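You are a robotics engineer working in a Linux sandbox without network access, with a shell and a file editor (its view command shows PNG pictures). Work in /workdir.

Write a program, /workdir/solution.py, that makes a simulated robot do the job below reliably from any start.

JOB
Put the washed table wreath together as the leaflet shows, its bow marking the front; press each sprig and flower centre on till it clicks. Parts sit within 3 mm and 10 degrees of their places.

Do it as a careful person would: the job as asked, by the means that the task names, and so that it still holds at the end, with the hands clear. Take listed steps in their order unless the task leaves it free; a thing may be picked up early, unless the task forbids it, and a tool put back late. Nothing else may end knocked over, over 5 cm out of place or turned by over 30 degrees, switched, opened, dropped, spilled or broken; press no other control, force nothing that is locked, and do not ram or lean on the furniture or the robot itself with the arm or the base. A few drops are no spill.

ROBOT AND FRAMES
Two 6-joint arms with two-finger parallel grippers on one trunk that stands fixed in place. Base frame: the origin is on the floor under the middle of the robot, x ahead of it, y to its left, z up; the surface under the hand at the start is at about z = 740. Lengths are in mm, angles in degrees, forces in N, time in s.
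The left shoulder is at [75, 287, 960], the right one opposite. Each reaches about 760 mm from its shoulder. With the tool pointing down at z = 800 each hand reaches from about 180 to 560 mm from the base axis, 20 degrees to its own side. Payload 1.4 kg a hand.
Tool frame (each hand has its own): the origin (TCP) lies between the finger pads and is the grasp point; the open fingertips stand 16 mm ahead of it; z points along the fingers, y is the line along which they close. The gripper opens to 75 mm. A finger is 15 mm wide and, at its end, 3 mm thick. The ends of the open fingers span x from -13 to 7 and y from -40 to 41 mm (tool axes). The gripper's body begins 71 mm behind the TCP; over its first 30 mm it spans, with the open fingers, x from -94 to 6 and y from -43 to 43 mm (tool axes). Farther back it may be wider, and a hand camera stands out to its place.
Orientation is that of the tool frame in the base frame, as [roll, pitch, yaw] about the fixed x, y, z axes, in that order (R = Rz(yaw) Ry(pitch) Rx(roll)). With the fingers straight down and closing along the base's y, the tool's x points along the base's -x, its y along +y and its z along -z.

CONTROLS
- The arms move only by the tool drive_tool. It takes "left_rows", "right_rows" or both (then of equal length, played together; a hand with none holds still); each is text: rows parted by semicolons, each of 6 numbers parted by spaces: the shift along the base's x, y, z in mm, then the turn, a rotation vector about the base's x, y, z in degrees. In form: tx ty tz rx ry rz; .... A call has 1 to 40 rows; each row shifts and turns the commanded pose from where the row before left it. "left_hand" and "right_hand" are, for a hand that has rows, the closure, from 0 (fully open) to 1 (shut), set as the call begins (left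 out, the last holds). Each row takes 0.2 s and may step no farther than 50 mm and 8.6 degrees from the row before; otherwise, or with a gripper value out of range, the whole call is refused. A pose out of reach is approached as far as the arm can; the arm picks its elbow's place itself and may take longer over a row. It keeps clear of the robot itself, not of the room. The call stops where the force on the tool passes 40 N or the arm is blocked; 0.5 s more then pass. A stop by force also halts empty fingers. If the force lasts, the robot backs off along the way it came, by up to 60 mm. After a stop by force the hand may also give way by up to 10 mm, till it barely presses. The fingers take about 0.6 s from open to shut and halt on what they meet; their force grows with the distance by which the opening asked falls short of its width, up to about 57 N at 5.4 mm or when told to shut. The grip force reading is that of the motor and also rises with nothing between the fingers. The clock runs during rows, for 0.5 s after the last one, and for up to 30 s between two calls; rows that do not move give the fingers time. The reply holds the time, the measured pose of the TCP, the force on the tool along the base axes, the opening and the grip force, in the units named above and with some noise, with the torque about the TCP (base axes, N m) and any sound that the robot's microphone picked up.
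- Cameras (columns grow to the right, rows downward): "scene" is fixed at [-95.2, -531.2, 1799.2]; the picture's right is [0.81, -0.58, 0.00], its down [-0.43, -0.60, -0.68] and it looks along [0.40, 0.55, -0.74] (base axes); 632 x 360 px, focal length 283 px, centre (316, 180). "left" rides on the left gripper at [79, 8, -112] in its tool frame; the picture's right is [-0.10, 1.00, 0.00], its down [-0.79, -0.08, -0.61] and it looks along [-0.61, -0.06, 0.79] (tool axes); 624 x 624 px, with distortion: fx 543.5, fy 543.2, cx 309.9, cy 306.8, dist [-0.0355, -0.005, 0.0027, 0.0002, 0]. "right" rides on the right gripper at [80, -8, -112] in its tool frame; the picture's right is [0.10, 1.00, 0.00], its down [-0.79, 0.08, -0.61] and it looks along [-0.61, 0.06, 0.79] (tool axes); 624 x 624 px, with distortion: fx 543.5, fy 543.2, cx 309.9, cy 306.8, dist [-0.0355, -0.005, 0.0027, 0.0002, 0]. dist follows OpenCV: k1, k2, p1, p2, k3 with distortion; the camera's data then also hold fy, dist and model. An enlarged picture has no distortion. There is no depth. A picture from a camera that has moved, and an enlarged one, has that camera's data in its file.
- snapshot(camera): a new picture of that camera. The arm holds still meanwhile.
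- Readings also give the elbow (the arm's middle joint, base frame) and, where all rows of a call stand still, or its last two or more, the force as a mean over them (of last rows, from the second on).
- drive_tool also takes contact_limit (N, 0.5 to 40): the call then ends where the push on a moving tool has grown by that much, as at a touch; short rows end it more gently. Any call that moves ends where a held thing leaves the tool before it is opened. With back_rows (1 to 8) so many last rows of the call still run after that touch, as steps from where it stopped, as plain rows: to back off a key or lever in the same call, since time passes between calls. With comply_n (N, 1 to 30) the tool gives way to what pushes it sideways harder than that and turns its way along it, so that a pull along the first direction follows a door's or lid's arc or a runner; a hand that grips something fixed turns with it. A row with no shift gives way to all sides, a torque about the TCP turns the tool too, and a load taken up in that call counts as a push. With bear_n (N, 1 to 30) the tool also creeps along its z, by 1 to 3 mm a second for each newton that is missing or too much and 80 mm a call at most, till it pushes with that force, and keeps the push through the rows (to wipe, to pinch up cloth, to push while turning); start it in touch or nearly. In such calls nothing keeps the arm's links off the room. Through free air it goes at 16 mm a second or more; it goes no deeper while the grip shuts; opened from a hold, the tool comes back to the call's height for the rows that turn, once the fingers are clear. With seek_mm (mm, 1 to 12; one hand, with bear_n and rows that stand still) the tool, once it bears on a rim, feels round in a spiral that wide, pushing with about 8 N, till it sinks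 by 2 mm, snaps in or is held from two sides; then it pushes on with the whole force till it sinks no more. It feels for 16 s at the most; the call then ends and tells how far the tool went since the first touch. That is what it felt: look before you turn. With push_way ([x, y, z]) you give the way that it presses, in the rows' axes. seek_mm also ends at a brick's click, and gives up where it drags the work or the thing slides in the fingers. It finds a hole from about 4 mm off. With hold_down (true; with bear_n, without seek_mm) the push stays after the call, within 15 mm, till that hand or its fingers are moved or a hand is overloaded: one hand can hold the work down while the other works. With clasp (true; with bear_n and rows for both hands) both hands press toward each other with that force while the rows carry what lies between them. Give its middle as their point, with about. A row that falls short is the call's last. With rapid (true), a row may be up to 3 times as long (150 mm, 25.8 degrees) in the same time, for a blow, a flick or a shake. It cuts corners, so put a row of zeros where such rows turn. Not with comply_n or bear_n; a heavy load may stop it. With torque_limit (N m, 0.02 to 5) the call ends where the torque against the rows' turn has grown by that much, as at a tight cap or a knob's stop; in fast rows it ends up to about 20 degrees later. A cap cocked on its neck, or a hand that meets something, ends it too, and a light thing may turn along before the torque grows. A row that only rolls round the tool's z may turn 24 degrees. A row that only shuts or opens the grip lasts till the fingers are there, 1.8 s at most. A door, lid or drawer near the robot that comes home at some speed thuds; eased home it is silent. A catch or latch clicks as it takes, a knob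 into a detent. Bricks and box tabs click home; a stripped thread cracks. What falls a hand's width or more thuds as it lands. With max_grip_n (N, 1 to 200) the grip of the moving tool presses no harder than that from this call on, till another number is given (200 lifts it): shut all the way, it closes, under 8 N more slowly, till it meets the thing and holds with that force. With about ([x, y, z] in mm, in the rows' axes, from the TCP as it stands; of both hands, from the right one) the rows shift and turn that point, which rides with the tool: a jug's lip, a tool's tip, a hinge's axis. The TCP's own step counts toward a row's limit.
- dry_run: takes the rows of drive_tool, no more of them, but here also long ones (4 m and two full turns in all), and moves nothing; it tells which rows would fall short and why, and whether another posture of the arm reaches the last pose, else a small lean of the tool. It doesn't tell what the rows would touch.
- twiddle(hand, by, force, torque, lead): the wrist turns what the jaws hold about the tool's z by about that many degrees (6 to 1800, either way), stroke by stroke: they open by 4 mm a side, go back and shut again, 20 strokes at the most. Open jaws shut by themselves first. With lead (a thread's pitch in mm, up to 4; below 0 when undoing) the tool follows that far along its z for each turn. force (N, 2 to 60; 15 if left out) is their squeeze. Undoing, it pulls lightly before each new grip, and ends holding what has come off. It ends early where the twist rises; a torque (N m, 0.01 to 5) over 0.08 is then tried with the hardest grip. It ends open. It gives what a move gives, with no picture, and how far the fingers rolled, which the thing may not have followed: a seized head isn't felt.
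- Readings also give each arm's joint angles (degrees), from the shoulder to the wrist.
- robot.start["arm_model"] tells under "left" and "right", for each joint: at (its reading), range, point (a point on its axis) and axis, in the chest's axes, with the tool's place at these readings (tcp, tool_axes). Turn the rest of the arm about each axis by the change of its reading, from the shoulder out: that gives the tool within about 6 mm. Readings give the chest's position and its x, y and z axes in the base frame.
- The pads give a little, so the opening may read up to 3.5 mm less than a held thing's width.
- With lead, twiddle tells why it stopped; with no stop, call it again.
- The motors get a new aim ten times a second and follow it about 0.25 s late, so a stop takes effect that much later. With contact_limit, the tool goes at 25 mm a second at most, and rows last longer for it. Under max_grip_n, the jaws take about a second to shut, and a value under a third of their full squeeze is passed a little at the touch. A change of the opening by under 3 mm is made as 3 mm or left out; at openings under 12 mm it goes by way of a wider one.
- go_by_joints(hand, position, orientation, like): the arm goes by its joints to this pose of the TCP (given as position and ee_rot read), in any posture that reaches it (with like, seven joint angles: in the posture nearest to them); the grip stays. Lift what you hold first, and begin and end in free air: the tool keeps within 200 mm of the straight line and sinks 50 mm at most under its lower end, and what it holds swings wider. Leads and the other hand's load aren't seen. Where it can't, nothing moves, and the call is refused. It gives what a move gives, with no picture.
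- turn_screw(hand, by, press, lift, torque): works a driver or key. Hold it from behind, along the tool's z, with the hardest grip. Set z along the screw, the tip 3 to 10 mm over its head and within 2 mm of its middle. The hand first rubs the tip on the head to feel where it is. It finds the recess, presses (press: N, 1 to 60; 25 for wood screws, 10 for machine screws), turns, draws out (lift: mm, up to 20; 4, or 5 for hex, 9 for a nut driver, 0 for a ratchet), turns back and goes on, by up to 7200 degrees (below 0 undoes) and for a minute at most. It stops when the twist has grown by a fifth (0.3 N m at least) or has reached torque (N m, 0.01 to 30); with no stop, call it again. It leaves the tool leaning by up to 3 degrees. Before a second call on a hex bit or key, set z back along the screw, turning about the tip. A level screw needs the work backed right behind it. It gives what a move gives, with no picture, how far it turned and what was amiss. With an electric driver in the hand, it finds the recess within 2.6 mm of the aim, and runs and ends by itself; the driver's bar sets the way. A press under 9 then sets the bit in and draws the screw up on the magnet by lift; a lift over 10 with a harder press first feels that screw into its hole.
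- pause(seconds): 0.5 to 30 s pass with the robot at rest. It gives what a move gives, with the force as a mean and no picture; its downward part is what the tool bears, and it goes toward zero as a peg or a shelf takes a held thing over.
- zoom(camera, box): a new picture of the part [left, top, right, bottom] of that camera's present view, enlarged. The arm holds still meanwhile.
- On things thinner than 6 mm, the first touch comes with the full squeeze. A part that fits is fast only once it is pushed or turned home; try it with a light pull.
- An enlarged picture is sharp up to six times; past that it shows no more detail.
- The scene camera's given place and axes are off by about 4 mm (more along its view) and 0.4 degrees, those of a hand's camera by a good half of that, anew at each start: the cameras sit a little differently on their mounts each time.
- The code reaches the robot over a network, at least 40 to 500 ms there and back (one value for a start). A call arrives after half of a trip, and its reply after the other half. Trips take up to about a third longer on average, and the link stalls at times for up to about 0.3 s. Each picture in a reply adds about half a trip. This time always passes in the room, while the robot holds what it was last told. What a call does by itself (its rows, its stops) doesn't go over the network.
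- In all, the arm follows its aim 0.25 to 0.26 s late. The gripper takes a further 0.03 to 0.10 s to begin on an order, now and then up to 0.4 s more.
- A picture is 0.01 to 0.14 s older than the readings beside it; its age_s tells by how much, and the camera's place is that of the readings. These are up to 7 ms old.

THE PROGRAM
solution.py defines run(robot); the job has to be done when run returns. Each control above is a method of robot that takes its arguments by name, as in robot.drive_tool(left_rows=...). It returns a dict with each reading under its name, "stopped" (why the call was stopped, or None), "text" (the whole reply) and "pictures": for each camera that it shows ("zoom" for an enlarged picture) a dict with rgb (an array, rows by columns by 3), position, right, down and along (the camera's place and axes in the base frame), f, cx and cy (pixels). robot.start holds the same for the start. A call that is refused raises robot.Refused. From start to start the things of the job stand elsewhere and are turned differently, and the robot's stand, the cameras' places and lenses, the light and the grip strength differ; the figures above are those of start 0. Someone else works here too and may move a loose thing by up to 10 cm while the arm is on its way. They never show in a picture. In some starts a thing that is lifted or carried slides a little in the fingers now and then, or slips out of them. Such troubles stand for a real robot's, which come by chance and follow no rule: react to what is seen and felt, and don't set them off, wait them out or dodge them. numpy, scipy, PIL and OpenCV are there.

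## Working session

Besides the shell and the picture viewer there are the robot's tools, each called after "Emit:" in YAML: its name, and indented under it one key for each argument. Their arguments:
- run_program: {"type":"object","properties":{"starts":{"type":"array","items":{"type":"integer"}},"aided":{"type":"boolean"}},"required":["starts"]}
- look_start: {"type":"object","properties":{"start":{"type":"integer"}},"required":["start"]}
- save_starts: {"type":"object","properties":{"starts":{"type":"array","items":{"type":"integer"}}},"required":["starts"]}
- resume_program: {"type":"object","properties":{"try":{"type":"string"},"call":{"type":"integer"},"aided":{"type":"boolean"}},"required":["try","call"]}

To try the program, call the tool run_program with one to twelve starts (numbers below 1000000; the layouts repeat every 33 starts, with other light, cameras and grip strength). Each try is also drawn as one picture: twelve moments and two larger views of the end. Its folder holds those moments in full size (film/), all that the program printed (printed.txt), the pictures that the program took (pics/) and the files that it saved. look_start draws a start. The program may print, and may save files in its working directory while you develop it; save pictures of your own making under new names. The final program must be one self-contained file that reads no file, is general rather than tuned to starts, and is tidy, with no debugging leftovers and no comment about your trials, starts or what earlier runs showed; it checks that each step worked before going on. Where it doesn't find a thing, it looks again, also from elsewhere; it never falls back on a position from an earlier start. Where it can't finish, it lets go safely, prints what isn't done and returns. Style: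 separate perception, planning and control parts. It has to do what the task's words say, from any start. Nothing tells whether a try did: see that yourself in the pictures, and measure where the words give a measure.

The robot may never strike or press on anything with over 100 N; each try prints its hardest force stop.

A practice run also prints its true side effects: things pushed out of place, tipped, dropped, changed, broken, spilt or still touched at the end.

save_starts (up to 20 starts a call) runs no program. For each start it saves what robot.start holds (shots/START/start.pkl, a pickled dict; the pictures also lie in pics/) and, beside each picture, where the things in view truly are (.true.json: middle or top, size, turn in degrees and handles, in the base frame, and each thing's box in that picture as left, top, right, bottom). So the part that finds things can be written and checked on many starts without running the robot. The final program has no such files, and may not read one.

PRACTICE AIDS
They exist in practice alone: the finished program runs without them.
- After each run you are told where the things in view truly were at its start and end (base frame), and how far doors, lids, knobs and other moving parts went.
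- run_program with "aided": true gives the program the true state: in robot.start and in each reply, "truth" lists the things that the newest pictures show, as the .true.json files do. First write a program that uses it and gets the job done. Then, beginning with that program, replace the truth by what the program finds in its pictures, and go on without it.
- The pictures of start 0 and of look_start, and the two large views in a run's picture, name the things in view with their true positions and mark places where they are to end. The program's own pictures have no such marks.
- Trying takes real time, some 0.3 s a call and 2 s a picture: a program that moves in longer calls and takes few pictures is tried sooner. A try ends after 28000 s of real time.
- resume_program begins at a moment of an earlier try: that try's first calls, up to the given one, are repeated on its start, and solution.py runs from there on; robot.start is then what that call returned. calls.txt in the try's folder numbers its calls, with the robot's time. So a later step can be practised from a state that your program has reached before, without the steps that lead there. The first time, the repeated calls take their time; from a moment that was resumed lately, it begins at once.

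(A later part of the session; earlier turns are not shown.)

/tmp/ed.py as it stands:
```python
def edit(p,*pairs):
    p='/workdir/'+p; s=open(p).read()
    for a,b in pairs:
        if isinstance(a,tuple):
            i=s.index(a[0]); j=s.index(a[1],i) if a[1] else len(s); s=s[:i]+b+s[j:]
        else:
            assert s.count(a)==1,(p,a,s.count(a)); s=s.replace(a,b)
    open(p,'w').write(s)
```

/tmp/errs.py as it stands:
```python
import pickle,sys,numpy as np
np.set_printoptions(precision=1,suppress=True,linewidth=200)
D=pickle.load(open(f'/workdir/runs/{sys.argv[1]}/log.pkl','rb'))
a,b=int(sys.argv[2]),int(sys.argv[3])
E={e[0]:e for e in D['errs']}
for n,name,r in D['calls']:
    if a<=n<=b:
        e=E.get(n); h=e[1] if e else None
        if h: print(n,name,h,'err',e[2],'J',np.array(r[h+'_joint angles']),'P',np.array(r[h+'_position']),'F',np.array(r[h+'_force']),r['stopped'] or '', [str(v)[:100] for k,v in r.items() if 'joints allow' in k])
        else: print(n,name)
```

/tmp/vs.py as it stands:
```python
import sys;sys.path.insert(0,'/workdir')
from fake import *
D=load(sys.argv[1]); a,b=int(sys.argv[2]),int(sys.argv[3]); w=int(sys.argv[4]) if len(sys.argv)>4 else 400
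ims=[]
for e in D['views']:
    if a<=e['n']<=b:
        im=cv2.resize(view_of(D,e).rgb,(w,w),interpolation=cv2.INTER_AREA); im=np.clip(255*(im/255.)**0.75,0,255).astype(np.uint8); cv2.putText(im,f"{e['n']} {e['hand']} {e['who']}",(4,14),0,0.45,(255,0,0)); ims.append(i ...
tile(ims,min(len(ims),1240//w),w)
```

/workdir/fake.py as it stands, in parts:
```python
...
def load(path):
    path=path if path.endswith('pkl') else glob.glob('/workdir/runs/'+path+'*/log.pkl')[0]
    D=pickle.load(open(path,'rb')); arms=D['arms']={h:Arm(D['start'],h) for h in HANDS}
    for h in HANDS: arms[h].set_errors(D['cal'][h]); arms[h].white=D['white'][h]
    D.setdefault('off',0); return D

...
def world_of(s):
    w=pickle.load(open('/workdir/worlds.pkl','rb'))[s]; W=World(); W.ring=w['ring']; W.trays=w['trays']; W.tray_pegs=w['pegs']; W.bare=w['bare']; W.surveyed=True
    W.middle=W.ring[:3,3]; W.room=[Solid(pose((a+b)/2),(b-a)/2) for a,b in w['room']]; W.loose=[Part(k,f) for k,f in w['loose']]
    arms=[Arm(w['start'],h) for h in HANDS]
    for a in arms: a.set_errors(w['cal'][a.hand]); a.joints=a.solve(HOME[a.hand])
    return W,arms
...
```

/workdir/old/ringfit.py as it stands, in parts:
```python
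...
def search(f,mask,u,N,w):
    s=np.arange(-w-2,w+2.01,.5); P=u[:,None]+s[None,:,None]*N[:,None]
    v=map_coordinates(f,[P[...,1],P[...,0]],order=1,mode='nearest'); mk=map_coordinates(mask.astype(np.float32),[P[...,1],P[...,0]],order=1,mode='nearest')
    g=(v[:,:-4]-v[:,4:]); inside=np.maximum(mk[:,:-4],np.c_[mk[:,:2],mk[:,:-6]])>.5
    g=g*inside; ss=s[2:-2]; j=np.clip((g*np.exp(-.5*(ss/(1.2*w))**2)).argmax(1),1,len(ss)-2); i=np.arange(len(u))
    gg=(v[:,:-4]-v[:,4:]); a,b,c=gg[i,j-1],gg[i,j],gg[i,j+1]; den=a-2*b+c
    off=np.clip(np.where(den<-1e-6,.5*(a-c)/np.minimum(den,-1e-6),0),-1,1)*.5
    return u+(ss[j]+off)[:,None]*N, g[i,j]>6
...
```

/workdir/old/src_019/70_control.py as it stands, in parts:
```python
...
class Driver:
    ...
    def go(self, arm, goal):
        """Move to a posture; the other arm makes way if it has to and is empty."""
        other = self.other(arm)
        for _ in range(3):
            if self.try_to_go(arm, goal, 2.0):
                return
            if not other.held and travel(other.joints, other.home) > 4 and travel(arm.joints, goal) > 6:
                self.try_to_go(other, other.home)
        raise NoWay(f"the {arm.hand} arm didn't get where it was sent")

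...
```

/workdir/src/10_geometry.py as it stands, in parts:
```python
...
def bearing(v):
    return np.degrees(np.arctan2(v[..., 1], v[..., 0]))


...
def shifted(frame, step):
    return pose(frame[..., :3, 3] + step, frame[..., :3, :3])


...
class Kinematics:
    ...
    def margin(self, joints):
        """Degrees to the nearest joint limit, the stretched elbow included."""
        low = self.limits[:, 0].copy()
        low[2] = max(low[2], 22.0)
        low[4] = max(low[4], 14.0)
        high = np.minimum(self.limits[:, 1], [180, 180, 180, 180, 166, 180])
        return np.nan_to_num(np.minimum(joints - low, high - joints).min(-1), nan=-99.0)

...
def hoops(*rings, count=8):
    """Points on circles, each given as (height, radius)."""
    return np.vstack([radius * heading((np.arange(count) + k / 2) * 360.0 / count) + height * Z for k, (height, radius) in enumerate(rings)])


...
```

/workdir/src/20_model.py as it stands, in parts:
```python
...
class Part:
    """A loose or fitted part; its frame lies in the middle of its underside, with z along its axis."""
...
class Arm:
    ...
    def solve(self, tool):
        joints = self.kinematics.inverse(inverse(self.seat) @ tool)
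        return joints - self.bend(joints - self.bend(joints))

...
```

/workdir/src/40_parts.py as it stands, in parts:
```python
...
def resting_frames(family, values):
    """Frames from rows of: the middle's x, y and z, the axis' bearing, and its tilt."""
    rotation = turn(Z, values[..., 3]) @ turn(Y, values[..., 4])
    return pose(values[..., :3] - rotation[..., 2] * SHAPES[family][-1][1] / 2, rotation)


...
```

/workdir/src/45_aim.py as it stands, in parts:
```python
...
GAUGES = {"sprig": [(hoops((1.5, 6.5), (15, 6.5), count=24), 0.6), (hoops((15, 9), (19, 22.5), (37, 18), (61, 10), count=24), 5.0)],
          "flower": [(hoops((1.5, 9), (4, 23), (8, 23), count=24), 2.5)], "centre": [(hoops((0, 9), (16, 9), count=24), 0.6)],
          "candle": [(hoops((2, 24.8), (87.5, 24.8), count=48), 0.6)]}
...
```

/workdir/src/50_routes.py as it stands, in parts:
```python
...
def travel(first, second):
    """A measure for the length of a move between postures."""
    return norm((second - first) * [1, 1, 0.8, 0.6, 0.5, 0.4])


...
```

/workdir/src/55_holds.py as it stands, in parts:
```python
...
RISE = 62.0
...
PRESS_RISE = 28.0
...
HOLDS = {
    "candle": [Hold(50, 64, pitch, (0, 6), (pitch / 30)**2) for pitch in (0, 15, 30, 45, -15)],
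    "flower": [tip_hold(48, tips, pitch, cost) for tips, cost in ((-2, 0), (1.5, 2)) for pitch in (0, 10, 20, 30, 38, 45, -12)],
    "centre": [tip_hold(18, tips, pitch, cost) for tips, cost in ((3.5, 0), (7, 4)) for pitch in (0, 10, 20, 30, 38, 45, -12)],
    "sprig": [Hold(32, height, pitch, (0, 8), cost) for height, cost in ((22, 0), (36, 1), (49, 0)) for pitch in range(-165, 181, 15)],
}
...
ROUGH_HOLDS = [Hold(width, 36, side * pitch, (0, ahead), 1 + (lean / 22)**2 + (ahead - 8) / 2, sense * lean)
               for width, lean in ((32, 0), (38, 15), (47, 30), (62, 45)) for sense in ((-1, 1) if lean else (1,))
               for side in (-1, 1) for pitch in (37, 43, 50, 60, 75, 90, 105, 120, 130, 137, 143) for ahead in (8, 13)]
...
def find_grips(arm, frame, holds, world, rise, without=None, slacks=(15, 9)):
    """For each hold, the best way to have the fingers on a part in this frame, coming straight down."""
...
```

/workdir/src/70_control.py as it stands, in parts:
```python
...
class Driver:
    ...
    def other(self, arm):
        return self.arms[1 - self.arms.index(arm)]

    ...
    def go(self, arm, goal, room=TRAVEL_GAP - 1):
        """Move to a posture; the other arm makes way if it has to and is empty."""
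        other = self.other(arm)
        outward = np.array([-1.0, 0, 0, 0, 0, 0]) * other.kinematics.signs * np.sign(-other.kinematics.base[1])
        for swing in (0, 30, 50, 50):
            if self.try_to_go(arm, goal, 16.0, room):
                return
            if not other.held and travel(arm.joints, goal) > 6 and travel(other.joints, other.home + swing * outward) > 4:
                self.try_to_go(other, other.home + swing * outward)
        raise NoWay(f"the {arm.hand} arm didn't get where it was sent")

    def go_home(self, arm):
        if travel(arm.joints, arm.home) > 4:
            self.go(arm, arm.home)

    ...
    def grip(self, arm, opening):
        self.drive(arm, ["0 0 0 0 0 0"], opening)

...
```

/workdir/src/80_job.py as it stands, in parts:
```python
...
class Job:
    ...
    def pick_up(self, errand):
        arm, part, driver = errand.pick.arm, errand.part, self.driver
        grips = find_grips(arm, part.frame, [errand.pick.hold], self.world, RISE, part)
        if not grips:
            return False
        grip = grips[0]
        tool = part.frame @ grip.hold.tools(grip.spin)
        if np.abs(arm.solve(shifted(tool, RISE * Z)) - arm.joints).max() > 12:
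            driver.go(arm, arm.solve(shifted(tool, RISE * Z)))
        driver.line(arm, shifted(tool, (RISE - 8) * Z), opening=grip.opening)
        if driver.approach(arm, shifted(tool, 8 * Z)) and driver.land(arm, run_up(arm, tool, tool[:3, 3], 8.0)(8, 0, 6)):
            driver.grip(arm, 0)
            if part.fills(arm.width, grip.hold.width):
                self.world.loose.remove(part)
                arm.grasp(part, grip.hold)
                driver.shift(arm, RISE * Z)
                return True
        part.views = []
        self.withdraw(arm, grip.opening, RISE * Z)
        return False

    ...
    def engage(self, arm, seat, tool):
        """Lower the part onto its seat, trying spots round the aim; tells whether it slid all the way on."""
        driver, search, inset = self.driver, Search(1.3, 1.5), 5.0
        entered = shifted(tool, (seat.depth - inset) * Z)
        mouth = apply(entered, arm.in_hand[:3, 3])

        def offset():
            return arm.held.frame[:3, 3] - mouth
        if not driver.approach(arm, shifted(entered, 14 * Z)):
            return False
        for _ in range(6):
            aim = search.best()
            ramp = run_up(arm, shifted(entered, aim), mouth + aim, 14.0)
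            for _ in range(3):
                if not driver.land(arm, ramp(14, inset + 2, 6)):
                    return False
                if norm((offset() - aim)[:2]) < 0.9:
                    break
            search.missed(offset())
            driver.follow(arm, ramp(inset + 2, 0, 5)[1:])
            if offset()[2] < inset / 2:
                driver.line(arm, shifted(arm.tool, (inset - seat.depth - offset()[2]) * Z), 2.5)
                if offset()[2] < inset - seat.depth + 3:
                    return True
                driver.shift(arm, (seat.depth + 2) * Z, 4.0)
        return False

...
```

View /tmp/m2.png

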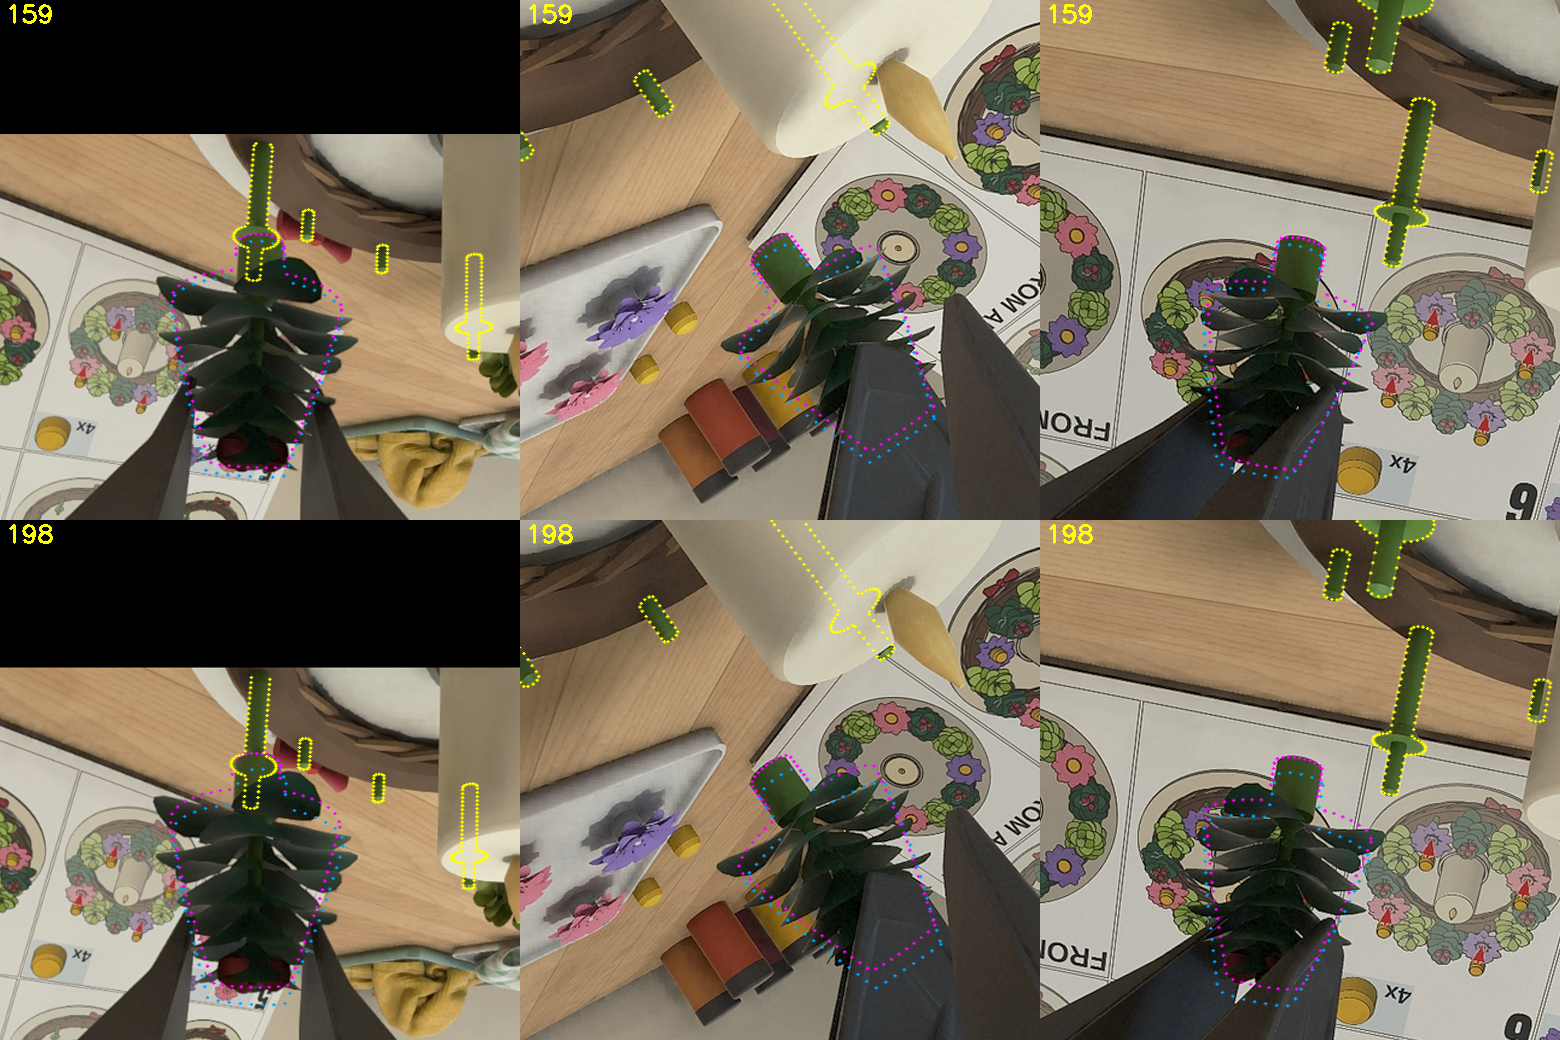

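```bash
cd /workdir && cat > /tmp/eng.py <<'E'
import sys,re,glob,collections
S=collections.defaultdict(list)
for run in sys.argv[1:]:
  for f in sorted(glob.glob('/workdir/runs/'+run+'*/notes.txt')):
    for l in open(f):
        if l.startswith('ERRAND'):
            hs=re.findall(r"h\d+p(-?\d+)a",l); kind=l.split()[3]; arm=re.search(r"\] ([lr]) c\d+",l).group(1); key=('sprig' if kind in('berry','leaf') else 'flower' if kind in('pink','purple') else kind,int(hs[-1]))
        if l.startswith('   engage'):
            P=[[float(x) for x in m.split()] for m in re.findall(r'\[([^\]]*)\]',l)]
            top={'sprig':12,'flower':15,'centre':9,'candle':12}[key[0]]
            n=sum(1 for a,b in zip(P,P[1:]) if a[2]>top+0.7 and b[2]<top+0.2)
            S[key].append(str(n)+('' if 'True' in l else 'F'))
for k in sorted(S): print(k,len(S[k]),dict(collections.Counter(S[k])))
E
python3 /tmp/eng.py 020 019; grep -B7 -A8 "engage 648" runs/020_start72/notes.txt | cut -c1-520
```

```text
   aim 600 True (3, 1) (3, 0.91) dseat [-0.4  0.7]
   engage 604 True [-0.7 0.5 15.6]f-1 [-0.1 0.4 9.7]f0 [-0.7 1.1 -1.2]f2
ERRAND 608 t1342 centre [ 554.6 -353.1  747.8] up r h4p10a16 c0 o33 [] r c9 
   look True [ 0.8 -0.4 -0.3] est-true [ 4.4  1.9 -0.5] tilt 0
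   pick 617 True w 16.8 [-1.2  0.  -0.4]
   inhand 624 0.53 True est-true [ 0.4  0.2 -0.6] tilt 0 -> est-true [0.7 0.9 2.6] tilt 0 [-1.2  0.4 -3. ] 0.5
   aim 624 True (4, 3) (3, 0.48) dseat [0.5 0.3]
   engage 648 False [1.1 -0.7 10.9]f-2 [-0.6 -0.5 11.9]f-1 [0.1 0.8 3.7]f1 [-0.0 0.9 3.4]f3 [0.2 0.7 9.2]f-3 [1.0 -0.3 10.9]f0 [0.6 1.1 4.4]f0 [0.2 1.4 3.3]f4 [0.4 1.0 8.6]f-2 [-0.8 1.7 10.8]f-0 [0.3 1.5 5.5]f1 [0.1 1.2 3.3]f3 [0.8 2.5 11.6]f-3 [1.8 1.4 11.6]f-0 [0.3 0.7 3.3]f1 [0.7 0.4 3.1]f0 [0.3 0.9 8.1]f-2 [-0.8 -1.9 10.9]f0 [-0.4 -1.4 10.7]f3 [-1.6 0.1 10.9]f-1 [-0.5 1.1 4.9]f0 [0.3 1.7 3.2]f4 [-0.0 0.7 8.9]f-1
   XX 649 run_errand NoWay the centre part can't be fitted as it is held
   set_down 654 [ 254.2 -289.7  749. ] [0. 0. 1.]
ERRAND 654 t1438 centre [ 343.1 -227.5  750.9] up r h4p10a16 c0 o33 [] r c9 
   look True [ 0.3 -0.6  1.1] est-true [96.5 61.3  0. ] tilt 0
   pick 663 True w 16.6 [-0.1  0.  -0.5]
   inhand 669 0.54 True est-true [-1.1  0.7 69.5] tilt 0 -> est-true [ 0.3  1.5 71.1] tilt 0 [-1.7 -0.5 -1.4] 0.5
   aim 669 True (4, 3) (3, 0.47) dseat [ 0.1 -0.1]
   engage 674 True [-0.4 -1.1 11.7]f-0 [0.6 0.3 10.1]f-0 [0.6 0.0 4.7]f-0 [0.6 0.2 1.9]f4Traceback (most recent call last):
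  File "/tmp/eng.py", line 7, in <module>
    hs=re.findall(r"h\d+p(-?\d+)a",l); kind=l.split()[3]; arm=re.search(r"\] ([lr]) c\d+",l).group(1); key=('sprig' if kind in('berry','leaf') else 'flower' if kind in('pink','purple') else kind,int(hs[-1]))
                                                                                                                                                                                                       ~~^^^^
IndexError: list index out of range
```

```bash
cd /workdir && cat > /tmp/eng.py <<'E'
import sys,re,glob,collections,numpy as np
np.set_printoptions(precision=1,suppress=True,linewidth=200)
S=collections.defaultdict(list); I=collections.defaultdict(list); Zs=collections.defaultdict(list)
for run in sys.argv[1:]:
  for f in sorted(glob.glob('/workdir/runs/'+run+'*/notes.txt')):
    for l in open(f):
        if l.startswith('ERRAND'):
            hs=re.findall(r"h\d+p(-?\d+)",l); kind=l.split()[3]; key=('sprig' if kind in('berry','leaf') else 'flower' if kind in('pink','purple') else kind,int(hs[-1]))
        if l.startswith('   inhand'): last=l
        if l.startswith('   aim') and 'True' in l:
            P=[[float(x) for x in m.split()] for m in re.findall(r'\[([^\]]*)\]',last)]
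            if len(P)==3 and np.abs(P[:2]).max()<12: I[key[0]].append(P[0]+P[1])
        if l.startswith('   engage'):
            P=[[float(x) for x in m.split()] for m in re.findall(r'\[([^\]]*)\]',l)]
            top={'sprig':12,'flower':15,'centre':9,'candle':12}[key[0]]
            n=sum(1 for a,b in zip(P,P[1:]) if a[2]>top+0.7 and b[2]<top+0.2)
            S[key].append(str(n)+('' if 'True' in l else 'F'))
            if 'True' in l: Zs[key[0]].append(P[-1][2])
for k in sorted(S): print(k,len(S[k]),dict(collections.Counter(S[k])))
for k in I: a=np.array(I[k]); print(k,len(a),'mean',a.mean(0),'sd',a.std(0),'max',np.abs(a).max(0),'end z',np.percentile(Zs[k],[0,10,50,90,100]))
E
python3 /tmp/eng.py 020
```

```text
Traceback (most recent call last):
  File "/tmp/eng.py", line 8, in <module>
    hs=re.findall(r"h\d+p(-?\d+)",l); kind=l.split()[3]; key=('sprig' if kind in('berry','leaf') else 'flower' if kind in('pink','purple') else kind,int(hs[-1]))
                                                                                                                                                         ~~^^^^
IndexError: list index out of range
```

```bash
cd /workdir && sed -i 's/r"h\\d+p(-?\\d+)"/r"h-?\\d+p(-?\\d+)"/' /tmp/eng.py && python3 /tmp/eng.py 020
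```

```text
('candle', 0) 2 {'1': 2}
('candle', 15) 3 {'1': 2, '2': 1}
('candle', 30) 6 {'1': 6}
('candle', 45) 1 {'1': 1}
('centre', 0) 6 {'1': 5, '0': 1}
('centre', 10) 12 {'1': 9, '0': 1, '5F': 1, '2': 1}
('centre', 20) 10 {'1': 7, '2': 2, '3': 1}
('centre', 30) 10 {'1': 9, '0': 1}
('centre', 38) 4 {'1': 3, '0': 1}
('centre', 45) 3 {'1': 3}
('flower', 0) 8 {'1': 7, '0': 1}
('flower', 10) 11 {'1': 8, '3': 1, '0': 1, '2': 1}
('flower', 20) 10 {'1': 6, '0': 2, '2': 1, '4': 1}
('flower', 30) 11 {'1': 9, '2': 2}
('flower', 38) 2 {'1': 2}
('flower', 45) 2 {'2': 1, '1': 1}
('sprig', -45) 2 {'1': 1, '0': 1}
('sprig', 0) 5 {'1': 5}
('sprig', 15) 36 {'1': 33, '3': 1, '0': 1, '2': 1}
('sprig', 30) 25 {'0': 3, '1': 20, '3': 1, '2': 1}
('sprig', 45) 25 {'1': 14, '4': 1, '0': 4, '3': 2, '6F': 1, '5F': 1, '2': 1, '5': 1}
candle 12 mean [-0.4 -0.6 -0.3  0.2 -0.3 -0.4] sd [1.2 0.8 1.1 0.6 0.6 0.5] max [2.4 1.8 2.1 1.3 1.1 1.2] end z [-0.9 -0.5  0.3  1.8  2. ]
sprig 92 mean [ 0.5 -0.3  2.7  0.2 -0.1  0.6] sd [1.4 1.1 1.8 0.9 0.8 0.7] max [4.3 3.4 7.4 3.3 2.7 3.4] end z [-0.3  0.2  0.8  1.6  2.9]
flower 44 mean [ 0.8 -0.1  0.   0.4 -0.4 -0.2] sd [1.1 0.9 0.8 1.  0.9 0.7] max [3.4 2.1 1.9 2.6 2.3 1.7] end z [-2.  -1.3 -0.1  0.9  2.7]
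centre 43 mean [-0.1 -0.5  0.3  0.2 -0.2  1.6] sd [0.8 0.8 0.9 0.6 0.7 0.6] max [1.8 2.2 2.4 1.7 1.6 2.7] end z [0.2 0.7 1.5 2.3 2.9]
```

```bash
cd /workdir && for a in "68 619 625" "72 258 264" "75 180 186" "76 284 296"; do set -- $a; echo == $1; grep -B2 "pick $3 False" runs/020_start$1/notes.txt | cut -c1-140; python3 /tmp/errs.py 020_start$1 $2 $3 | grep err | cut -c1-150; done
```

```text
== 68
ERRAND 613 t1523 pink [351.  153.7 744. ] up l h3p30a16 c3 o63 [] l c6 
   look True [-1.7 -0.9 -0.8] est-true [ 0.2 -1.6 -0.8] tilt 0
   pick 625 False w 74.8 False
619 drive_tool left err [-0.  -0.4 -0.1  0.  -0.1 -0.1] J [ 26.   10.1   0.  139.9   1.4  87.7  -4. ] P [343.8 156.9 806. ] F [0.5 0.6 3.1]  ['[120.0,
620 drive_tool left err [-0.  -0.2 -0.1 -0.3 -0.  -0. ] J [ 26.1  19.6   0.  142.7 -11.   87.7  -3.9] P [343.  157.2 761.5] F [1.1 0.8 1.6]  ['[120.0,
621 drive_tool left err [ 0.   0.2  0.1  0.5 -0.   0. ] J [ 26.   21.1   0.  142.8 -14.   87.6  -4.1] P [348.9 154.8 757.6] F [-1.6  1.6  3.2]  ['[120
624 drive_tool left err [-0.1 -0.1 -0.  -0.3 -0.3  0.2] J [ 26.1   8.4   0.  139.1   3.7  87.9  -4.2] P [344.6 157.2 815.5] F [-0.5 -0.1 -3.2]  ['[120
== 72
ERRAND 258 t583 berry [255.1 472.6 759.3] ly l h22p-90a8 c15 o47 ['h49p45a8'] r c3 
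   look True [ 6.1  2.5 -0.5] est-true [-2.8 -1.6 -0.2] tilt 90
   pick 264 False w 75.0 False
259 drive_tool left err [-0.1  0.4 -0.4  0.2 -0.3 -0. ] J [-62.6  24.3   0.  118.5  45.3  59.5 -30.8] P [235.  496.5 820.5] F [ 2.3  2.5 -0.2]  ['[90.
261 drive_tool left err [-0.2  0.3 -0.3  0.2 -0.2 -0.1] J [-61.6  21.9   0.  120.8  44.4  74.   59.3] P [258.2 493.3 827.3] F [ 0.6  2.7 -2. ]  ['[190
263 drive_tool left err [-0.1  0.3 -0.3  0.3 -0.  -0.1] J [-48.2  15.4   0.  123.1  38.9  89.1  40.3] P [266.4 483.8 829.6] F [ 0.8  3.1 -1.3]  ['[170
== 75
ERRAND 180 t431 berry [666.6 306.7 756.1] ly l h22p-60a8 c2 o47 ['h49p30a8'] r c3 
   look True [ 2.7 -0.  -0. ] est-true [ 3.5 -0.   0.1] tilt 90
   pick 186 False w 74.9 False
181 drive_tool left err [ 0.2 -0.2  0.7 -0.6 -0.   0.3] J [-0.4 64.   0.  45.7 50.5 99.6 61.1] P [630.8 293.9 812.6] F [-10.    0.   -0.8]  ['[30.0, -
183 drive_tool left err [-0.1 -0.  -0.1  0.2 -0.1  0.1] J [ 13.7  71.9   0.   40.8  54.6 119.2 -91.1] P [636.8 282.1 810.3] F [ 6.7 -1.1  0.1]  ['[20.
185 drive_tool left err [ 0.   0.3 -0.2  0.5  0.1  0.1] J [ -2.3  70.1   0.   34.   45.2  80.7 -12.5] P [666.1 307.  820.6] F [ 6.   0.1 -1. ]  ['[100
== 76
ERRAND 290 t679 berry [705.2 431.5 757. ] ly l h36p-37a8 c8 o41 [] l c2 STAGE
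   look True [-1.3 -0.6  0.2] est-true [-3.6 -0.3  1.2] tilt 90
   pick 296 False w 75.0 False
285 drive_tool left err [-0.1 -0.7  1.4 -0.8 -0.4 -0.1] J [ -4.9  59.8   0.   48.7  43.9 103.2 -55.6] P [634.7 422.8 858.4] F [-14.4  -1.6  -0.1]  ['[
287 drive_tool left err [ 0.   0.2  0.  -0.1 -0.  -0.1] J [-20.7  57.4   0.   56.5  38.5  69.8  84.3] P [643.6 415.  865.7] F [ 0.7 -0.4  1.9]  ['[210
289 drive_tool left err [ 0.1  0.3 -1.1  1.3  0.4  0.4] J [ -4.2  73.    0.   33.9  36.3 122.1  55.2] P [698.5 404.1 820.5] F [2.4 0.  0.7]  ['[10.0, 
291 drive_tool left err [ 0.1  0.  -1.   0.2  0.   0.3] J [ -5.1  59.5   0.   50.3  43.3 102.8 -56.1] P [630.7 423.4 852.9] F [ 7.4  0.3 -0.1]  ['[60.
293 drive_tool left err [-0.1 -0.3  0.7 -0.9 -0.3 -0.2] J [-20.7  58.2   0.   55.2  39.5  70.1  84.3] P [643.8 415.5 862.8] F [-1.6 -1.   0.5]  ['[70.
295 drive_tool left err [ 0.   0.2  0.6 -0.5  0.   0.2] J [ -2.9  73.8   0.   35.   30.8 131.4  55.1] P [705.1 415.6 826.2] F [-8.2 -1.   0.5]  ['[10.
```

```bash
cd /workdir && grep -B6 -A6 "pick 625" runs/020_start68/notes.txt | cut -c1-170; python3 - <<'E'
import sys;sys.path.insert(0,'/workdir')
from fake import *
D=load('020_start68')
print([(n,r.get('left_width'),r.get('heard')) for n,_,r in D['calls'] if 618<n<626])
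last={}
for run,kinds in(('020_start68',['pink']),('020_start66',['centre'])):
  D=load(run); last={}
  for e in D['views']:
    for t in e['truth'] or []:
        if any(k in t['name'] for k in kinds) and 'centre' in t:
            c=(tuple(t['centre']),t.get('tilt'))
            if last.get(t['name'])!=c and (t['centre'][2]<790): print(run,e['n'],e['who'],t['name'],c)
            last[t['name']]=c
E
python3 /tmp/vs.py 020_start68 613 630 300
```

```text
ERRAND 599 t1481 pink [ 605.  -309.1  758.1] up r h3p20a16 c3 o63 [] r c4 STAGE
   look True [-2.9 -1.  -0.1] est-true [ 1.9 -0.5 -0. ] tilt 0
   pick 608 True w 46.8 [2.7 0.  1.6]
   set_down 613 [351.  153.7 740. ] [0. 0. 1.]
ERRAND 613 t1523 pink [351.  153.7 744. ] up l h3p30a16 c3 o63 [] l c6 
   look True [-1.7 -0.9 -0.8] est-true [ 0.2 -1.6 -0.8] tilt 0
   pick 625 False w 74.8 False
ERRAND 625 t1554 pink [349.3 152.8 743.2] up l h4p38a16 c8 o63 [] l c7 
   XX 629 close_look Moved a pink part is no longer where it was seen
survey 661 {'pink': 1, 'centre': 4} trays 2 room 250
ERRAND 661 t1644 pink [398.3 178.8 743.5] up l h3p30a16 c5 o63 [] l c6 
   look True [ 1.3  0.8 -0. ] est-true [ 0.5  0.3 -0.5] tilt 0
   pick 670 True w 43.6 [ 3.   0.  -1.2]
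[(619, 62.8, None), (620, 62.8, None), (621, 62.8, None), (622, 0.0, None), (623, 62.8, None), (624, 62.8, None), (625, 74.8, None)]
020_start66 4 find_ring flower centre ((570.0, -478.0, 748.0), 0)
020_start66 4 find_ring flower centre ((453.0, -484.0, 748.0), 0)
020_start66 4 find_ring flower centre ((349.0, -340.0, 752.0), 0)
020_start66 4 find_ring flower centre ((346.0, -434.0, 748.0), 0)
020_start66 7 sight_ring flower centre ((570.0, -478.0, 748.0), 0)
020_start66 7 sight_ring flower centre ((453.0, -484.0, 748.0), 0)
020_start66 7 sight_ring flower centre ((349.0, -340.0, 752.0), 0)
020_start66 7 sight_ring flower centre ((346.0, -434.0, 748.0), 0)
020_start66 9 sight_ring flower centre ((570.0, -478.0, 748.0), 0)
020_start66 9 sight_ring flower centre ((453.0, -484.0, 748.0), 0)
020_start66 9 sight_ring flower centre ((349.0, -340.0, 752.0), 0)
020_start66 9 sight_ring flower centre ((346.0, -434.0, 748.0), 0)
020_start66 11 sight_ring flower centre ((570.0, -478.0, 748.0), 0)
020_start66 11 sight_ring flower centre ((453.0, -484.0, 748.0), 0)
020_start66 11 sight_ring flower centre ((349.0, -340.0, 752.0), 0)
020_start66 11 sight_ring flower centre ((346.0, -434.0, 748.0), 0)
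020_start66 13 sight_ring flower centre ((570.0, -478.0, 748.0), 0)
020_start66 13 sight_ring flower centre ((453.0, -484.0, 748.0), 0)
020_start66 13 sight_ring flower centre ((349.0, -340.0, 752.0), 0)
020_start66 13 sight_ring flower centre ((346.0, -434.0, 748.0), 0)
020_start66 15 sight_ring flower centre ((570.0, -478.0, 748.0), 0)
020_start66 15 sight_ring flower centre ((453.0, -484.0, 748.0), 0)
020_start66 15 sight_ring flower centre ((349.0, -340.0, 752.0), 0)
020_start66 15 sight_ring flower centre ((346.0, -434.0, 748.0), 0)
020_start66 17 sight_ring flower centre ((570.0, -478.0, 748.0), 0)
020_start66 17 sight_ring flower centre ((453.0, -484.0, 748.0), 0)
020_start66 17 sight_ring flower centre ((349.0, -340.0, 752.0), 0)
020_start66 17 sight_ring flower centre ((346.0, -434.0, 748.0), 0)
020_start66 19 sight_ring flower centre ((570.0, -478.0, 748.0), 0)
020_start66 19 sight_ring flower centre ((453.0, -484.0, 748.0), 0)
020_start66 19 sight_ring flower centre ((349.0, -340.0, 752.0), 0)
020_start66 19 sight_ring flower centre ((346.0, -434.0, 748.0), 0)
020_start66 54 survey flower centre ((349.0, -340.0, 752.0), 0)
020_start66 54 survey flower centre ((346.0, -434.0, 748.0), 0)
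020_start66 58 survey flower centre ((570.0, -478.0, 748.0), 0)
020_start66 58 survey flower centre ((453.0, -484.0, 748.0), 0)
020_start66 58 survey flower centre ((349.0, -340.0, 752.0), 0)
020_start66 58 survey flower centre ((346.0, -434.0, 748.0), 0)
020_start66 60 survey flower centre ((570.0, -478.0, 748.0), 0)
020_start66 60 survey flower centre ((453.0, -484.0, 748.0), 0)
020_start66 60 survey flower centre ((349.0, -340.0, 752.0), 0)
020_start66 60 survey flower centre ((346.0, -434.0, 748.0), 0)
020_start66 62 survey flower centre ((570.0, -478.0, 748.0), 0)
020_start66 62 survey flower centre ((453.0, -484.0, 748.0), 0)
020_start66 62 survey flower centre ((349.0, -340.0, 752.0), 0)
020_start66 62 survey flower centre ((346.0, -434.0, 748.0), 0)
020_start66 64 survey flower centre ((570.0, -478.0, 748.0), 0)
020_start66 66 survey flower centre ((453.0, -484.0, 748.0), 0)
020_start66 66 survey flower centre ((349.0, -340.0, 752.0), 0)
020_start66 68 survey flower centre ((346.0, -434.0, 748.0), 0)
020_start66 81 take_aim flower centre ((570.0, -478.0, 748.0), 0)
020_start66 81 take_aim flower centre ((453.0, -484.0, 748.0), 0)
020_start66 119 take_aim flower centre ((570.0, -478.0, 748.0), 0)
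020_start66 119 take_aim flower centre ((453.0, -484.0, 748.0), 0)
020_start66 119 take_aim flower centre ((349.0, -340.0, 752.0), 0)
020_start66 127 confirm flower centre ((570.0, -478.0, 748.0), 0)
020_start66 127 confirm flower centre ((453.0, -484.0, 748.0), 0)
020_start66 127 confirm flower centre ((349.0, -340.0, 752.0), 0)
020_start66 133 confirm flower centre ((570.0, -478.0, 748.0), 0)
020_start66 133 confirm flower centre ((453.0, -484.0, 748.0), 0)
020_start66 133 confirm flower centre ((349.0, -340.0, 752.0), 0)
020_start66 143 close_look flower centre ((570.0, -478.0, 748.0), 0)
020_start66 143 close_look flower centre ((453.0, -484.0, 748.0), 0)
020_start66 143 close_look flower centre ((349.0, -340.0, 752.0), 0)
020_start66 145 close_look flower centre ((570.0, -478.0, 748.0), 0)
020_start66 145 close_look flower centre ((453.0, -484.0, 748.0), 0)
020_start66 145 close_look flower centre ((349.0, -340.0, 752.0), 0)
020_start66 147 close_look flower centre ((570.0, -478.0, 748.0), 0)
020_start66 147 close_look flower centre ((453.0, -484.0, 748.0), 0)
020_start66 147 close_look flower centre ((349.0, -340.0, 752.0), 0)
020_start66 155 hand_over flower centre ((570.0, -478.0, 748.0), 0)
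020_start66 155 hand_over flower centre ((453.0, -484.0, 748.0), 0)
020_start66 155 hand_over flower centre ((349.0, -340.0, 752.0), 0)
020_start66 156 hand_over flower centre ((570.0, -478.0, 748.0), 0)
020_start66 156 hand_over flower centre ((453.0, -484.0, 748.0), 0)
020_start66 156 hand_over flower centre ((349.0, -340.0, 752.0), 0)
020_start66 165 take_aim flower centre ((570.0, -478.0, 748.0), 0)
020_start66 165 take_aim flower centre ((453.0, -484.0, 748.0), 0)
020_start66 165 take_aim flower centre ((349.0, -340.0, 752.0), 0)
020_start66 167 take_aim flower centre ((570.0, -478.0, 748.0), 0)
020_start66 266 take_aim flower centre ((453.0, -484.0, 748.0), 0)
020_start66 290 close_look flower centre ((570.0, -478.0, 748.0), 0)
020_start66 302 take_aim flower centre ((349.0, -340.0, 752.0), 0)
020_start66 302 take_aim flower centre ((346.0, -434.0, 748.0), 0)
020_start66 304 take_aim flower centre ((349.0, -340.0, 752.0), 0)
020_start66 304 take_aim flower centre ((346.0, -434.0, 748.0), 0)
020_start66 306 take_aim flower centre ((349.0, -340.0, 752.0), 0)
020_start66 306 take_aim flower centre ((346.0, -434.0, 748.0), 0)
020_start66 315 confirm flower centre ((570.0, -478.0, 748.0), 0)
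020_start66 318 confirm flower centre ((453.0, -484.0, 748.0), 0)
020_start66 318 confirm flower centre ((349.0, -340.0, 752.0), 0)
020_start66 318 confirm flower centre ((346.0, -434.0, 748.0), 0)
020_start66 328 close_look flower centre ((570.0, -478.0, 748.0), 0)
020_start66 389 take_aim flower centre ((349.0, -340.0, 752.0), 0)
020_start66 389 take_aim flower centre ((346.0, -434.0, 748.0), 0)
020_start66 398 confirm flower centre ((570.0, -478.0, 748.0), 0)
020_start66 398 confirm flower centre ((349.0, -340.0, 752.0), 0)
020_start66 398 confirm flower centre ((346.0, -434.0, 748.0), 0)
020_start66 401 confirm flower centre ((570.0, -478.0, 748.0), 0)
020_start66 401 confirm flower centre ((349.0, -340.0, 752.0), 0)
020_start66 401 confirm flower centre ((346.0, -434.0, 748.0), 0)
020_start66 411 close_look flower centre ((570.0, -478.0, 748.0), 0)
020_start66 411 close_look flower centre ((349.0, -340.0, 752.0), 0)
020_start66 411 close_look flower centre ((346.0, -434.0, 748.0), 0)
020_start66 413 close_look flower centre ((570.0, -478.0, 748.0), 0)
020_start66 413 close_look flower centre ((349.0, -340.0, 752.0), 0)
020_start66 413 close_look flower centre ((346.0, -434.0, 748.0), 0)
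020_start66 415 close_look flower centre ((570.0, -478.0, 748.0), 0)
020_start66 415 close_look flower centre ((349.0, -340.0, 752.0), 0)
020_start66 415 close_look flower centre ((346.0, -434.0, 748.0), 0)
020_start66 423 hand_over flower centre ((570.0, -478.0, 748.0), 0)
020_start66 423 hand_over flower centre ((453.0, -484.0, 748.0), 0)
020_start66 423 hand_over flower centre ((349.0, -340.0, 752.0), 0)
020_start66 424 hand_over flower centre ((570.0, -478.0, 748.0), 0)
020_start66 424 hand_over flower centre ((453.0, -484.0, 748.0), 0)
020_start66 424 hand_over flower centre ((349.0, -340.0, 752.0), 0)
020_start66 434 hand_over flower centre ((570.0, -478.0, 748.0), 0)
020_start66 434 hand_over flower centre ((349.0, -340.0, 752.0), 0)
020_start66 434 hand_over flower centre ((346.0, -434.0, 748.0), 0)
020_start66 435 hand_over flower centre ((570.0, -478.0, 748.0), 0)
020_start66 435 hand_over flower centre ((349.0, -340.0, 752.0), 0)
020_start66 435 hand_over flower centre ((346.0, -434.0, 748.0), 0)
020_start66 443 take_aim flower centre ((570.0, -478.0, 748.0), 0)
020_start66 443 take_aim flower centre ((349.0, -340.0, 752.0), 0)
020_start66 443 take_aim flower centre ((346.0, -434.0, 748.0), 0)
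020_start66 458 confirm flower centre ((570.0, -478.0, 748.0), 0)
020_start66 468 close_look flower centre ((349.0, -340.0, 752.0), 0)
020_start66 470 close_look flower centre ((570.0, -478.0, 748.0), 0)
020_start66 480 take_aim flower centre ((453.0, -484.0, 748.0), 0)
020_start66 480 take_aim flower centre ((348.0, -340.0, 752.0), 0)
020_start66 493 confirm flower centre ((570.0, -478.0, 748.0), 0)
020_start66 493 confirm flower centre ((453.0, -484.0, 748.0), 0)
020_start66 493 confirm flower centre ((348.0, -340.0, 752.0), 0)
020_start66 495 close_look flower centre ((570.0, -478.0, 748.0), 0)
020_start66 495 close_look flower centre ((453.0, -484.0, 748.0), 0)
020_start66 495 close_look flower centre ((348.0, -340.0, 752.0), 0)
020_start66 497 close_look flower centre ((570.0, -478.0, 748.0), 0)
020_start66 497 close_look flower centre ((453.0, -484.0, 748.0), 0)
020_start66 497 close_look flower centre ((348.0, -340.0, 752.0), 0)
020_start66 504 take_aim flower centre ((570.0, -478.0, 748.0), 0)
020_start66 504 take_aim flower centre ((453.0, -484.0, 748.0), 0)
020_start66 504 take_aim flower centre ((349.0, -340.0, 752.0), 0)
020_start66 506 take_aim flower centre ((570.0, -478.0, 748.0), 0)
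020_start66 508 take_aim flower centre ((453.0, -484.0, 748.0), 0)
020_start66 508 take_aim flower centre ((349.0, -340.0, 752.0), 0)
020_start66 516 confirm flower centre ((570.0, -478.0, 748.0), 0)
020_start66 516 confirm flower centre ((453.0, -484.0, 748.0), 0)
020_start66 516 confirm flower centre ((349.0, -340.0, 752.0), 0)
020_start66 518 close_look flower centre ((570.0, -478.0, 748.0), 0)
020_start66 518 close_look flower centre ((453.0, -484.0, 748.0), 0)
020_start66 518 close_look flower centre ((349.0, -340.0, 752.0), 0)
020_start66 520 close_look flower centre ((570.0, -478.0, 748.0), 0)
020_start66 520 close_look flower centre ((453.0, -484.0, 748.0), 0)
020_start66 520 close_look flower centre ((349.0, -340.0, 752.0), 0)
020_start66 528 take_aim flower centre ((570.0, -478.0, 748.0), 0)
020_start66 528 take_aim flower centre ((453.0, -484.0, 748.0), 0)
020_start66 528 take_aim flower centre ((348.0, -340.0, 752.0), 0)
020_start66 530 take_aim flower centre ((570.0, -478.0, 748.0), 0)
020_start66 569 close_look flower centre ((384.0, -491.0, 748.0), 0)
020_start66 569 close_look flower centre ((346.0, -434.0, 748.0), 0)
020_start66 571 close_look flower centre ((570.0, -478.0, 748.0), 0)
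020_start66 592 survey flower centre ((366.0, -493.0, 748.0), 0)
020_start66 592 survey flower centre ((348.0, -340.0, 752.0), 0)
020_start66 592 survey flower centre ((346.0, -434.0, 748.0), 0)
020_start66 596 survey flower centre ((570.0, -478.0, 748.0), 0)
020_start66 596 survey flower centre ((366.0, -493.0, 748.0), 0)
020_start66 596 survey flower centre ((348.0, -340.0, 752.0), 0)
020_start66 598 survey flower centre ((570.0, -478.0, 748.0), 0)
020_start66 598 survey flower centre ((366.0, -493.0, 748.0), 0)
020_start66 598 survey flower centre ((348.0, -340.0, 752.0), 0)
020_start66 600 survey flower centre ((570.0, -478.0, 748.0), 0)
020_start66 600 survey flower centre ((366.0, -493.0, 748.0), 0)
020_start66 600 survey flower centre ((348.0, -340.0, 752.0), 0)
020_start66 602 survey flower centre ((570.0, -478.0, 748.0), 0)
020_start66 604 survey flower centre ((348.0, -340.0, 752.0), 0)
020_start66 606 survey flower centre ((346.0, -434.0, 748.0), 0)
020_start66 608 close_look flower centre ((366.0, -493.0, 748.0), 0)
020_start66 608 close_look flower centre ((346.0, -434.0, 748.0), 0)
020_start66 610 close_look flower centre ((366.0, -493.0, 748.0), 0)
020_start66 610 close_look flower centre ((346.0, -434.0, 748.0), 0)
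020_start66 619 take_aim flower centre ((570.0, -478.0, 748.0), 0)
020_start66 621 take_aim flower centre ((348.0, -340.0, 752.0), 0)
020_start66 621 take_aim flower centre ((346.0, -434.0, 748.0), 0)
020_start66 630 confirm flower centre ((348.0, -340.0, 752.0), 0)
020_start66 630 confirm flower centre ((346.0, -434.0, 748.0), 0)
020_start66 633 confirm flower centre ((348.0, -340.0, 752.0), 0)
020_start66 633 confirm flower centre ((346.0, -434.0, 748.0), 0)
020_start66 643 close_look flower centre ((348.0, -340.0, 752.0), 0)
020_start66 643 close_look flower centre ((346.0, -434.0, 748.0), 0)
020_start66 645 close_look flower centre ((348.0, -340.0, 752.0), 0)
020_start66 645 close_look flower centre ((346.0, -434.0, 748.0), 0)
020_start66 652 take_aim flower centre ((346.0, -434.0, 748.0), 0)
020_start66 654 take_aim flower centre ((570.0, -478.0, 748.0), 0)
020_start66 663 confirm flower centre ((570.0, -478.0, 748.0), 0)
020_start66 666 confirm flower centre ((570.0, -478.0, 748.0), 0)
020_start66 676 close_look flower centre ((570.0, -478.0, 748.0), 0)
020_start66 678 close_look flower centre ((570.0, -478.0, 748.0), 0)
020_start66 712 close_look flower centre ((346.0, -434.0, 748.0), 0)
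020_start66 714 close_look flower centre ((346.0, -434.0, 748.0), 0)
```

View /tmp/m1.png

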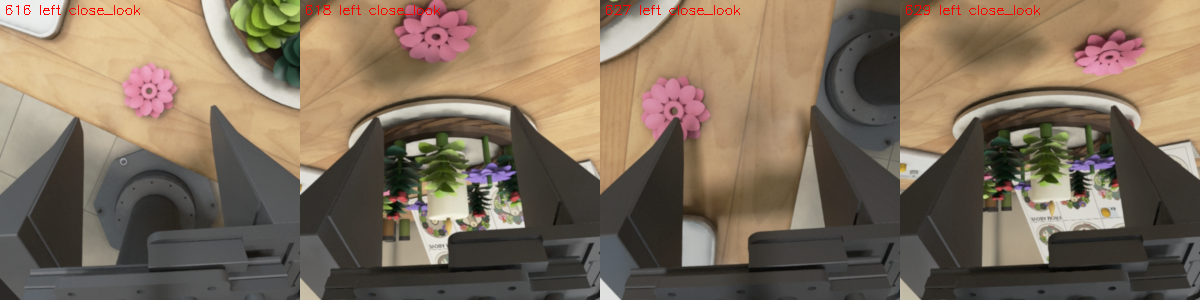

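```bash
cd /workdir && grep -l "thud\|Dropped" runs/0*/notes.txt | head -20; grep -h "thud\|Dropped" runs/01[5-9]*/notes.txt runs/020*/notes.txt | cut -c1-260 | head -12; cat /tmp/t12.py; for f in runs/020*/notes.txt; do echo $f $(grep -c "inhand.*False" $f); done | awk '{printf "%s:%s ",substr($1,15,2),$2}'
```

```text
runs/016_start33/notes.txt
runs/018_start33/notes.txt
runs/018_start36/notes.txt
      ! call 774 ['let_go', 'shift', 'line'] {'heard': 'thud, thud'}
      ! call 961 ['work', 'set_down', 'let_go', 'grip'] {'heard': 'thud, thud'}
      ! call 1038 ['let_go', 'shift', 'line'] {'heard': 'thud'}
      ! call 1117 ['let_go', 'shift', 'line'] {'heard': 'thud'}
      ! call 1196 ['work', 'set_down', 'let_go', 'grip'] {'heard': 'thud, thud, thud'}
      ! call 448 ['set_down', 'withdraw', 'withdraw', 'grip'] {'heard': 'thud, thud'}
      ! call 707 ['set_down', 'withdraw', 'withdraw', 'grip'] {'heard': 'thud'}
      ! call 235 ['look_over', 'pictures_from', 'try_to_go'] {'heard': 'thud, thud, thud, thud'}
exec(open('/workdir/fake.py').read())
def hs(h): return f"h{h.height:.0f}p{h.pitch}a{h.point[1]:.0f}" + (f"L{h.lean}" if h.lean else "")
for s in map(int,sys.argv[1:]):
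    W,arms=world_of(s)
    if s==33: print([a.tool_at(a.home+30*np.array([-1.0,0,0,0,0,0])*a.kinematics.signs*np.sign(-a.kinematics.base[1]))[:3,3] for a in arms])
    out=[]
    for st in W.steps:
        for _ in range(9):
            seats=[x for x in st if not x.filled]
            if not seats: break
            t0=time.time()
            try: e=plan_errand([p for p in W.loose if any(x.kind==p.kind for x in seats)],seats,arms,W,[])
            except NoWay as x: out.append(str(x)); break
            dt=time.time()-t0; J=e.pick.arm.solve(e.part.frame@e.pick.hold.tools(e.pick.spin))
            if not e.seat or e.pick.cost>6 or dt>6 or J[2]<38: out.append(f"\n   {e.part.kind}{e.part.middle} {e.pick.arm.hand[0]} {hs(e.pick.hold)} c{e.pick.cost:.0f} elb{J[2]:.0f} m{len(e.meetings)} {'' if e.seat else e.spot[:3,3]} t{dt:.0f}")
            if e.seat: e.seat.filled=True; W.loose.remove(e.part)
            else: e.part.frame=e.spot
    print(s,*out)
40:3 66:0 67:0 68:0 69:0 70:0 71:0 72:3 74:0 75:0 76:0 77:0 
```

```bash
cd /workdir && cat > /tmp/e1.py <<'E'
exec(open('/tmp/ed.py').read())
edit('src/10_geometry.py',("low[2] = max(low[2], 22.0)","low[2] = max(low[2], 28.0)"))
edit('src/45_aim.py',('"centre": [(hoops((0, 9), (16, 9), count=24), 0.6)]','"centre": [(hoops((1.3, 9), (16, 9), count=24), 0.6)]'))
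edit('src/70_control.py',("if not other.held and travel(arm.joints, goal) > 6 and travel(other.joints","if not other.held and travel(other.joints"))
edit('src/80_job.py',("offset()[2] < inset - seat.depth + 3:","offset()[2] < inset - seat.depth + 3.8:"),
 ("        driver.grip(arm, 0)\n        driver.go(arm, arm.solve(shifted(tool, PRESS_RISE","        driver.go_home(driver.other(arm))\n        driver.grip(arm, 0)\n        driver.go(arm, arm.solve(shifted(tool, PRESS_RISE"))
E
python3 /tmp/e1.py; cat > /tmp/t13.py <<'E'
exec(open('/workdir/fake.py').read())
D=load('020_start69'); e=[e for e in D['views'] if e['n']==302][0]
W,arms=world_of(36); b=[Part(k,f) for k,f in e['loose'] if k=='berry'][0]
print(b.middle,bearing(b.axis),[(k,f[:3,3]) for k,f in e['loose'] if k=='leaf'],[ (t[:2,3],bearing(t[:3,0])) for t in W.trays])
W.loose=[b]
def hs(h): return f"h{h.height:.0f}p{h.pitch}a{h.point[1]:.0f}" + (f"L{h.lean}" if h.lean else "")
for room in (W.room,[]):
    W.room=room
    print([(hs(g.hold),round(g.cost)) for g in find_grips(arms[0],b.frame,HOLDS['sprig']+ROUGH_HOLDS,W,RISE,b)][:8])
W.trays=[];W.tray_pegs=[]
for r in (620,650,670,690,705,720):
    out=[]
    for yaw in range(0,360,15):
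        p=Part('berry',resting_frames('sprig',np.array([75+r,287,755.5,yaw,90.]))); W.loose=[p]
        g=find_grips(arms[0],p.frame,HOLDS['sprig']+ROUGH_HOLDS,W,RISE,p); out.append(round(g[0].cost) if g else '-')
    print(r,*out)
E
python3 /tmp/t13.py
```

```text
[723.2 541.6 757.1] -128.93021904027938 [('leaf', array([588.3, 482.5, 759.7])), ('leaf', array([503.4, 535.6, 762. ])), ('leaf', array([381.9, 575.4, 744.6])), ('leaf', array([337.3,  -1.5, 755.5]))] [(array([503.8, 479.7]), np.float64(-0.14302462892270973)), (array([ 502.6, -163.1]), np.float64(1.7553654800169398))]
[]
[]
620 0 1 3 6 5 4 4 6 4 2 1 0 0 1 3 6 5 4 4 6 4 2 1 0
650 1 1 3 6 8 4 4 7 5 3 2 1 0 1 3 6 15 4 4 7 6 3 2 1
670 8 4 7 6 15 - 10 - 6 5 4 2 2 2 4 7 10 - 10 - 7 6 6 4
690 - - - - - - - - - 11 - - - - - 11 - - - - - - - -
705 - - - - - - - - - - - - - - - - - - - - - - - -
720 - - - - - - - - - - - - - - - - - - - - - - - -
```

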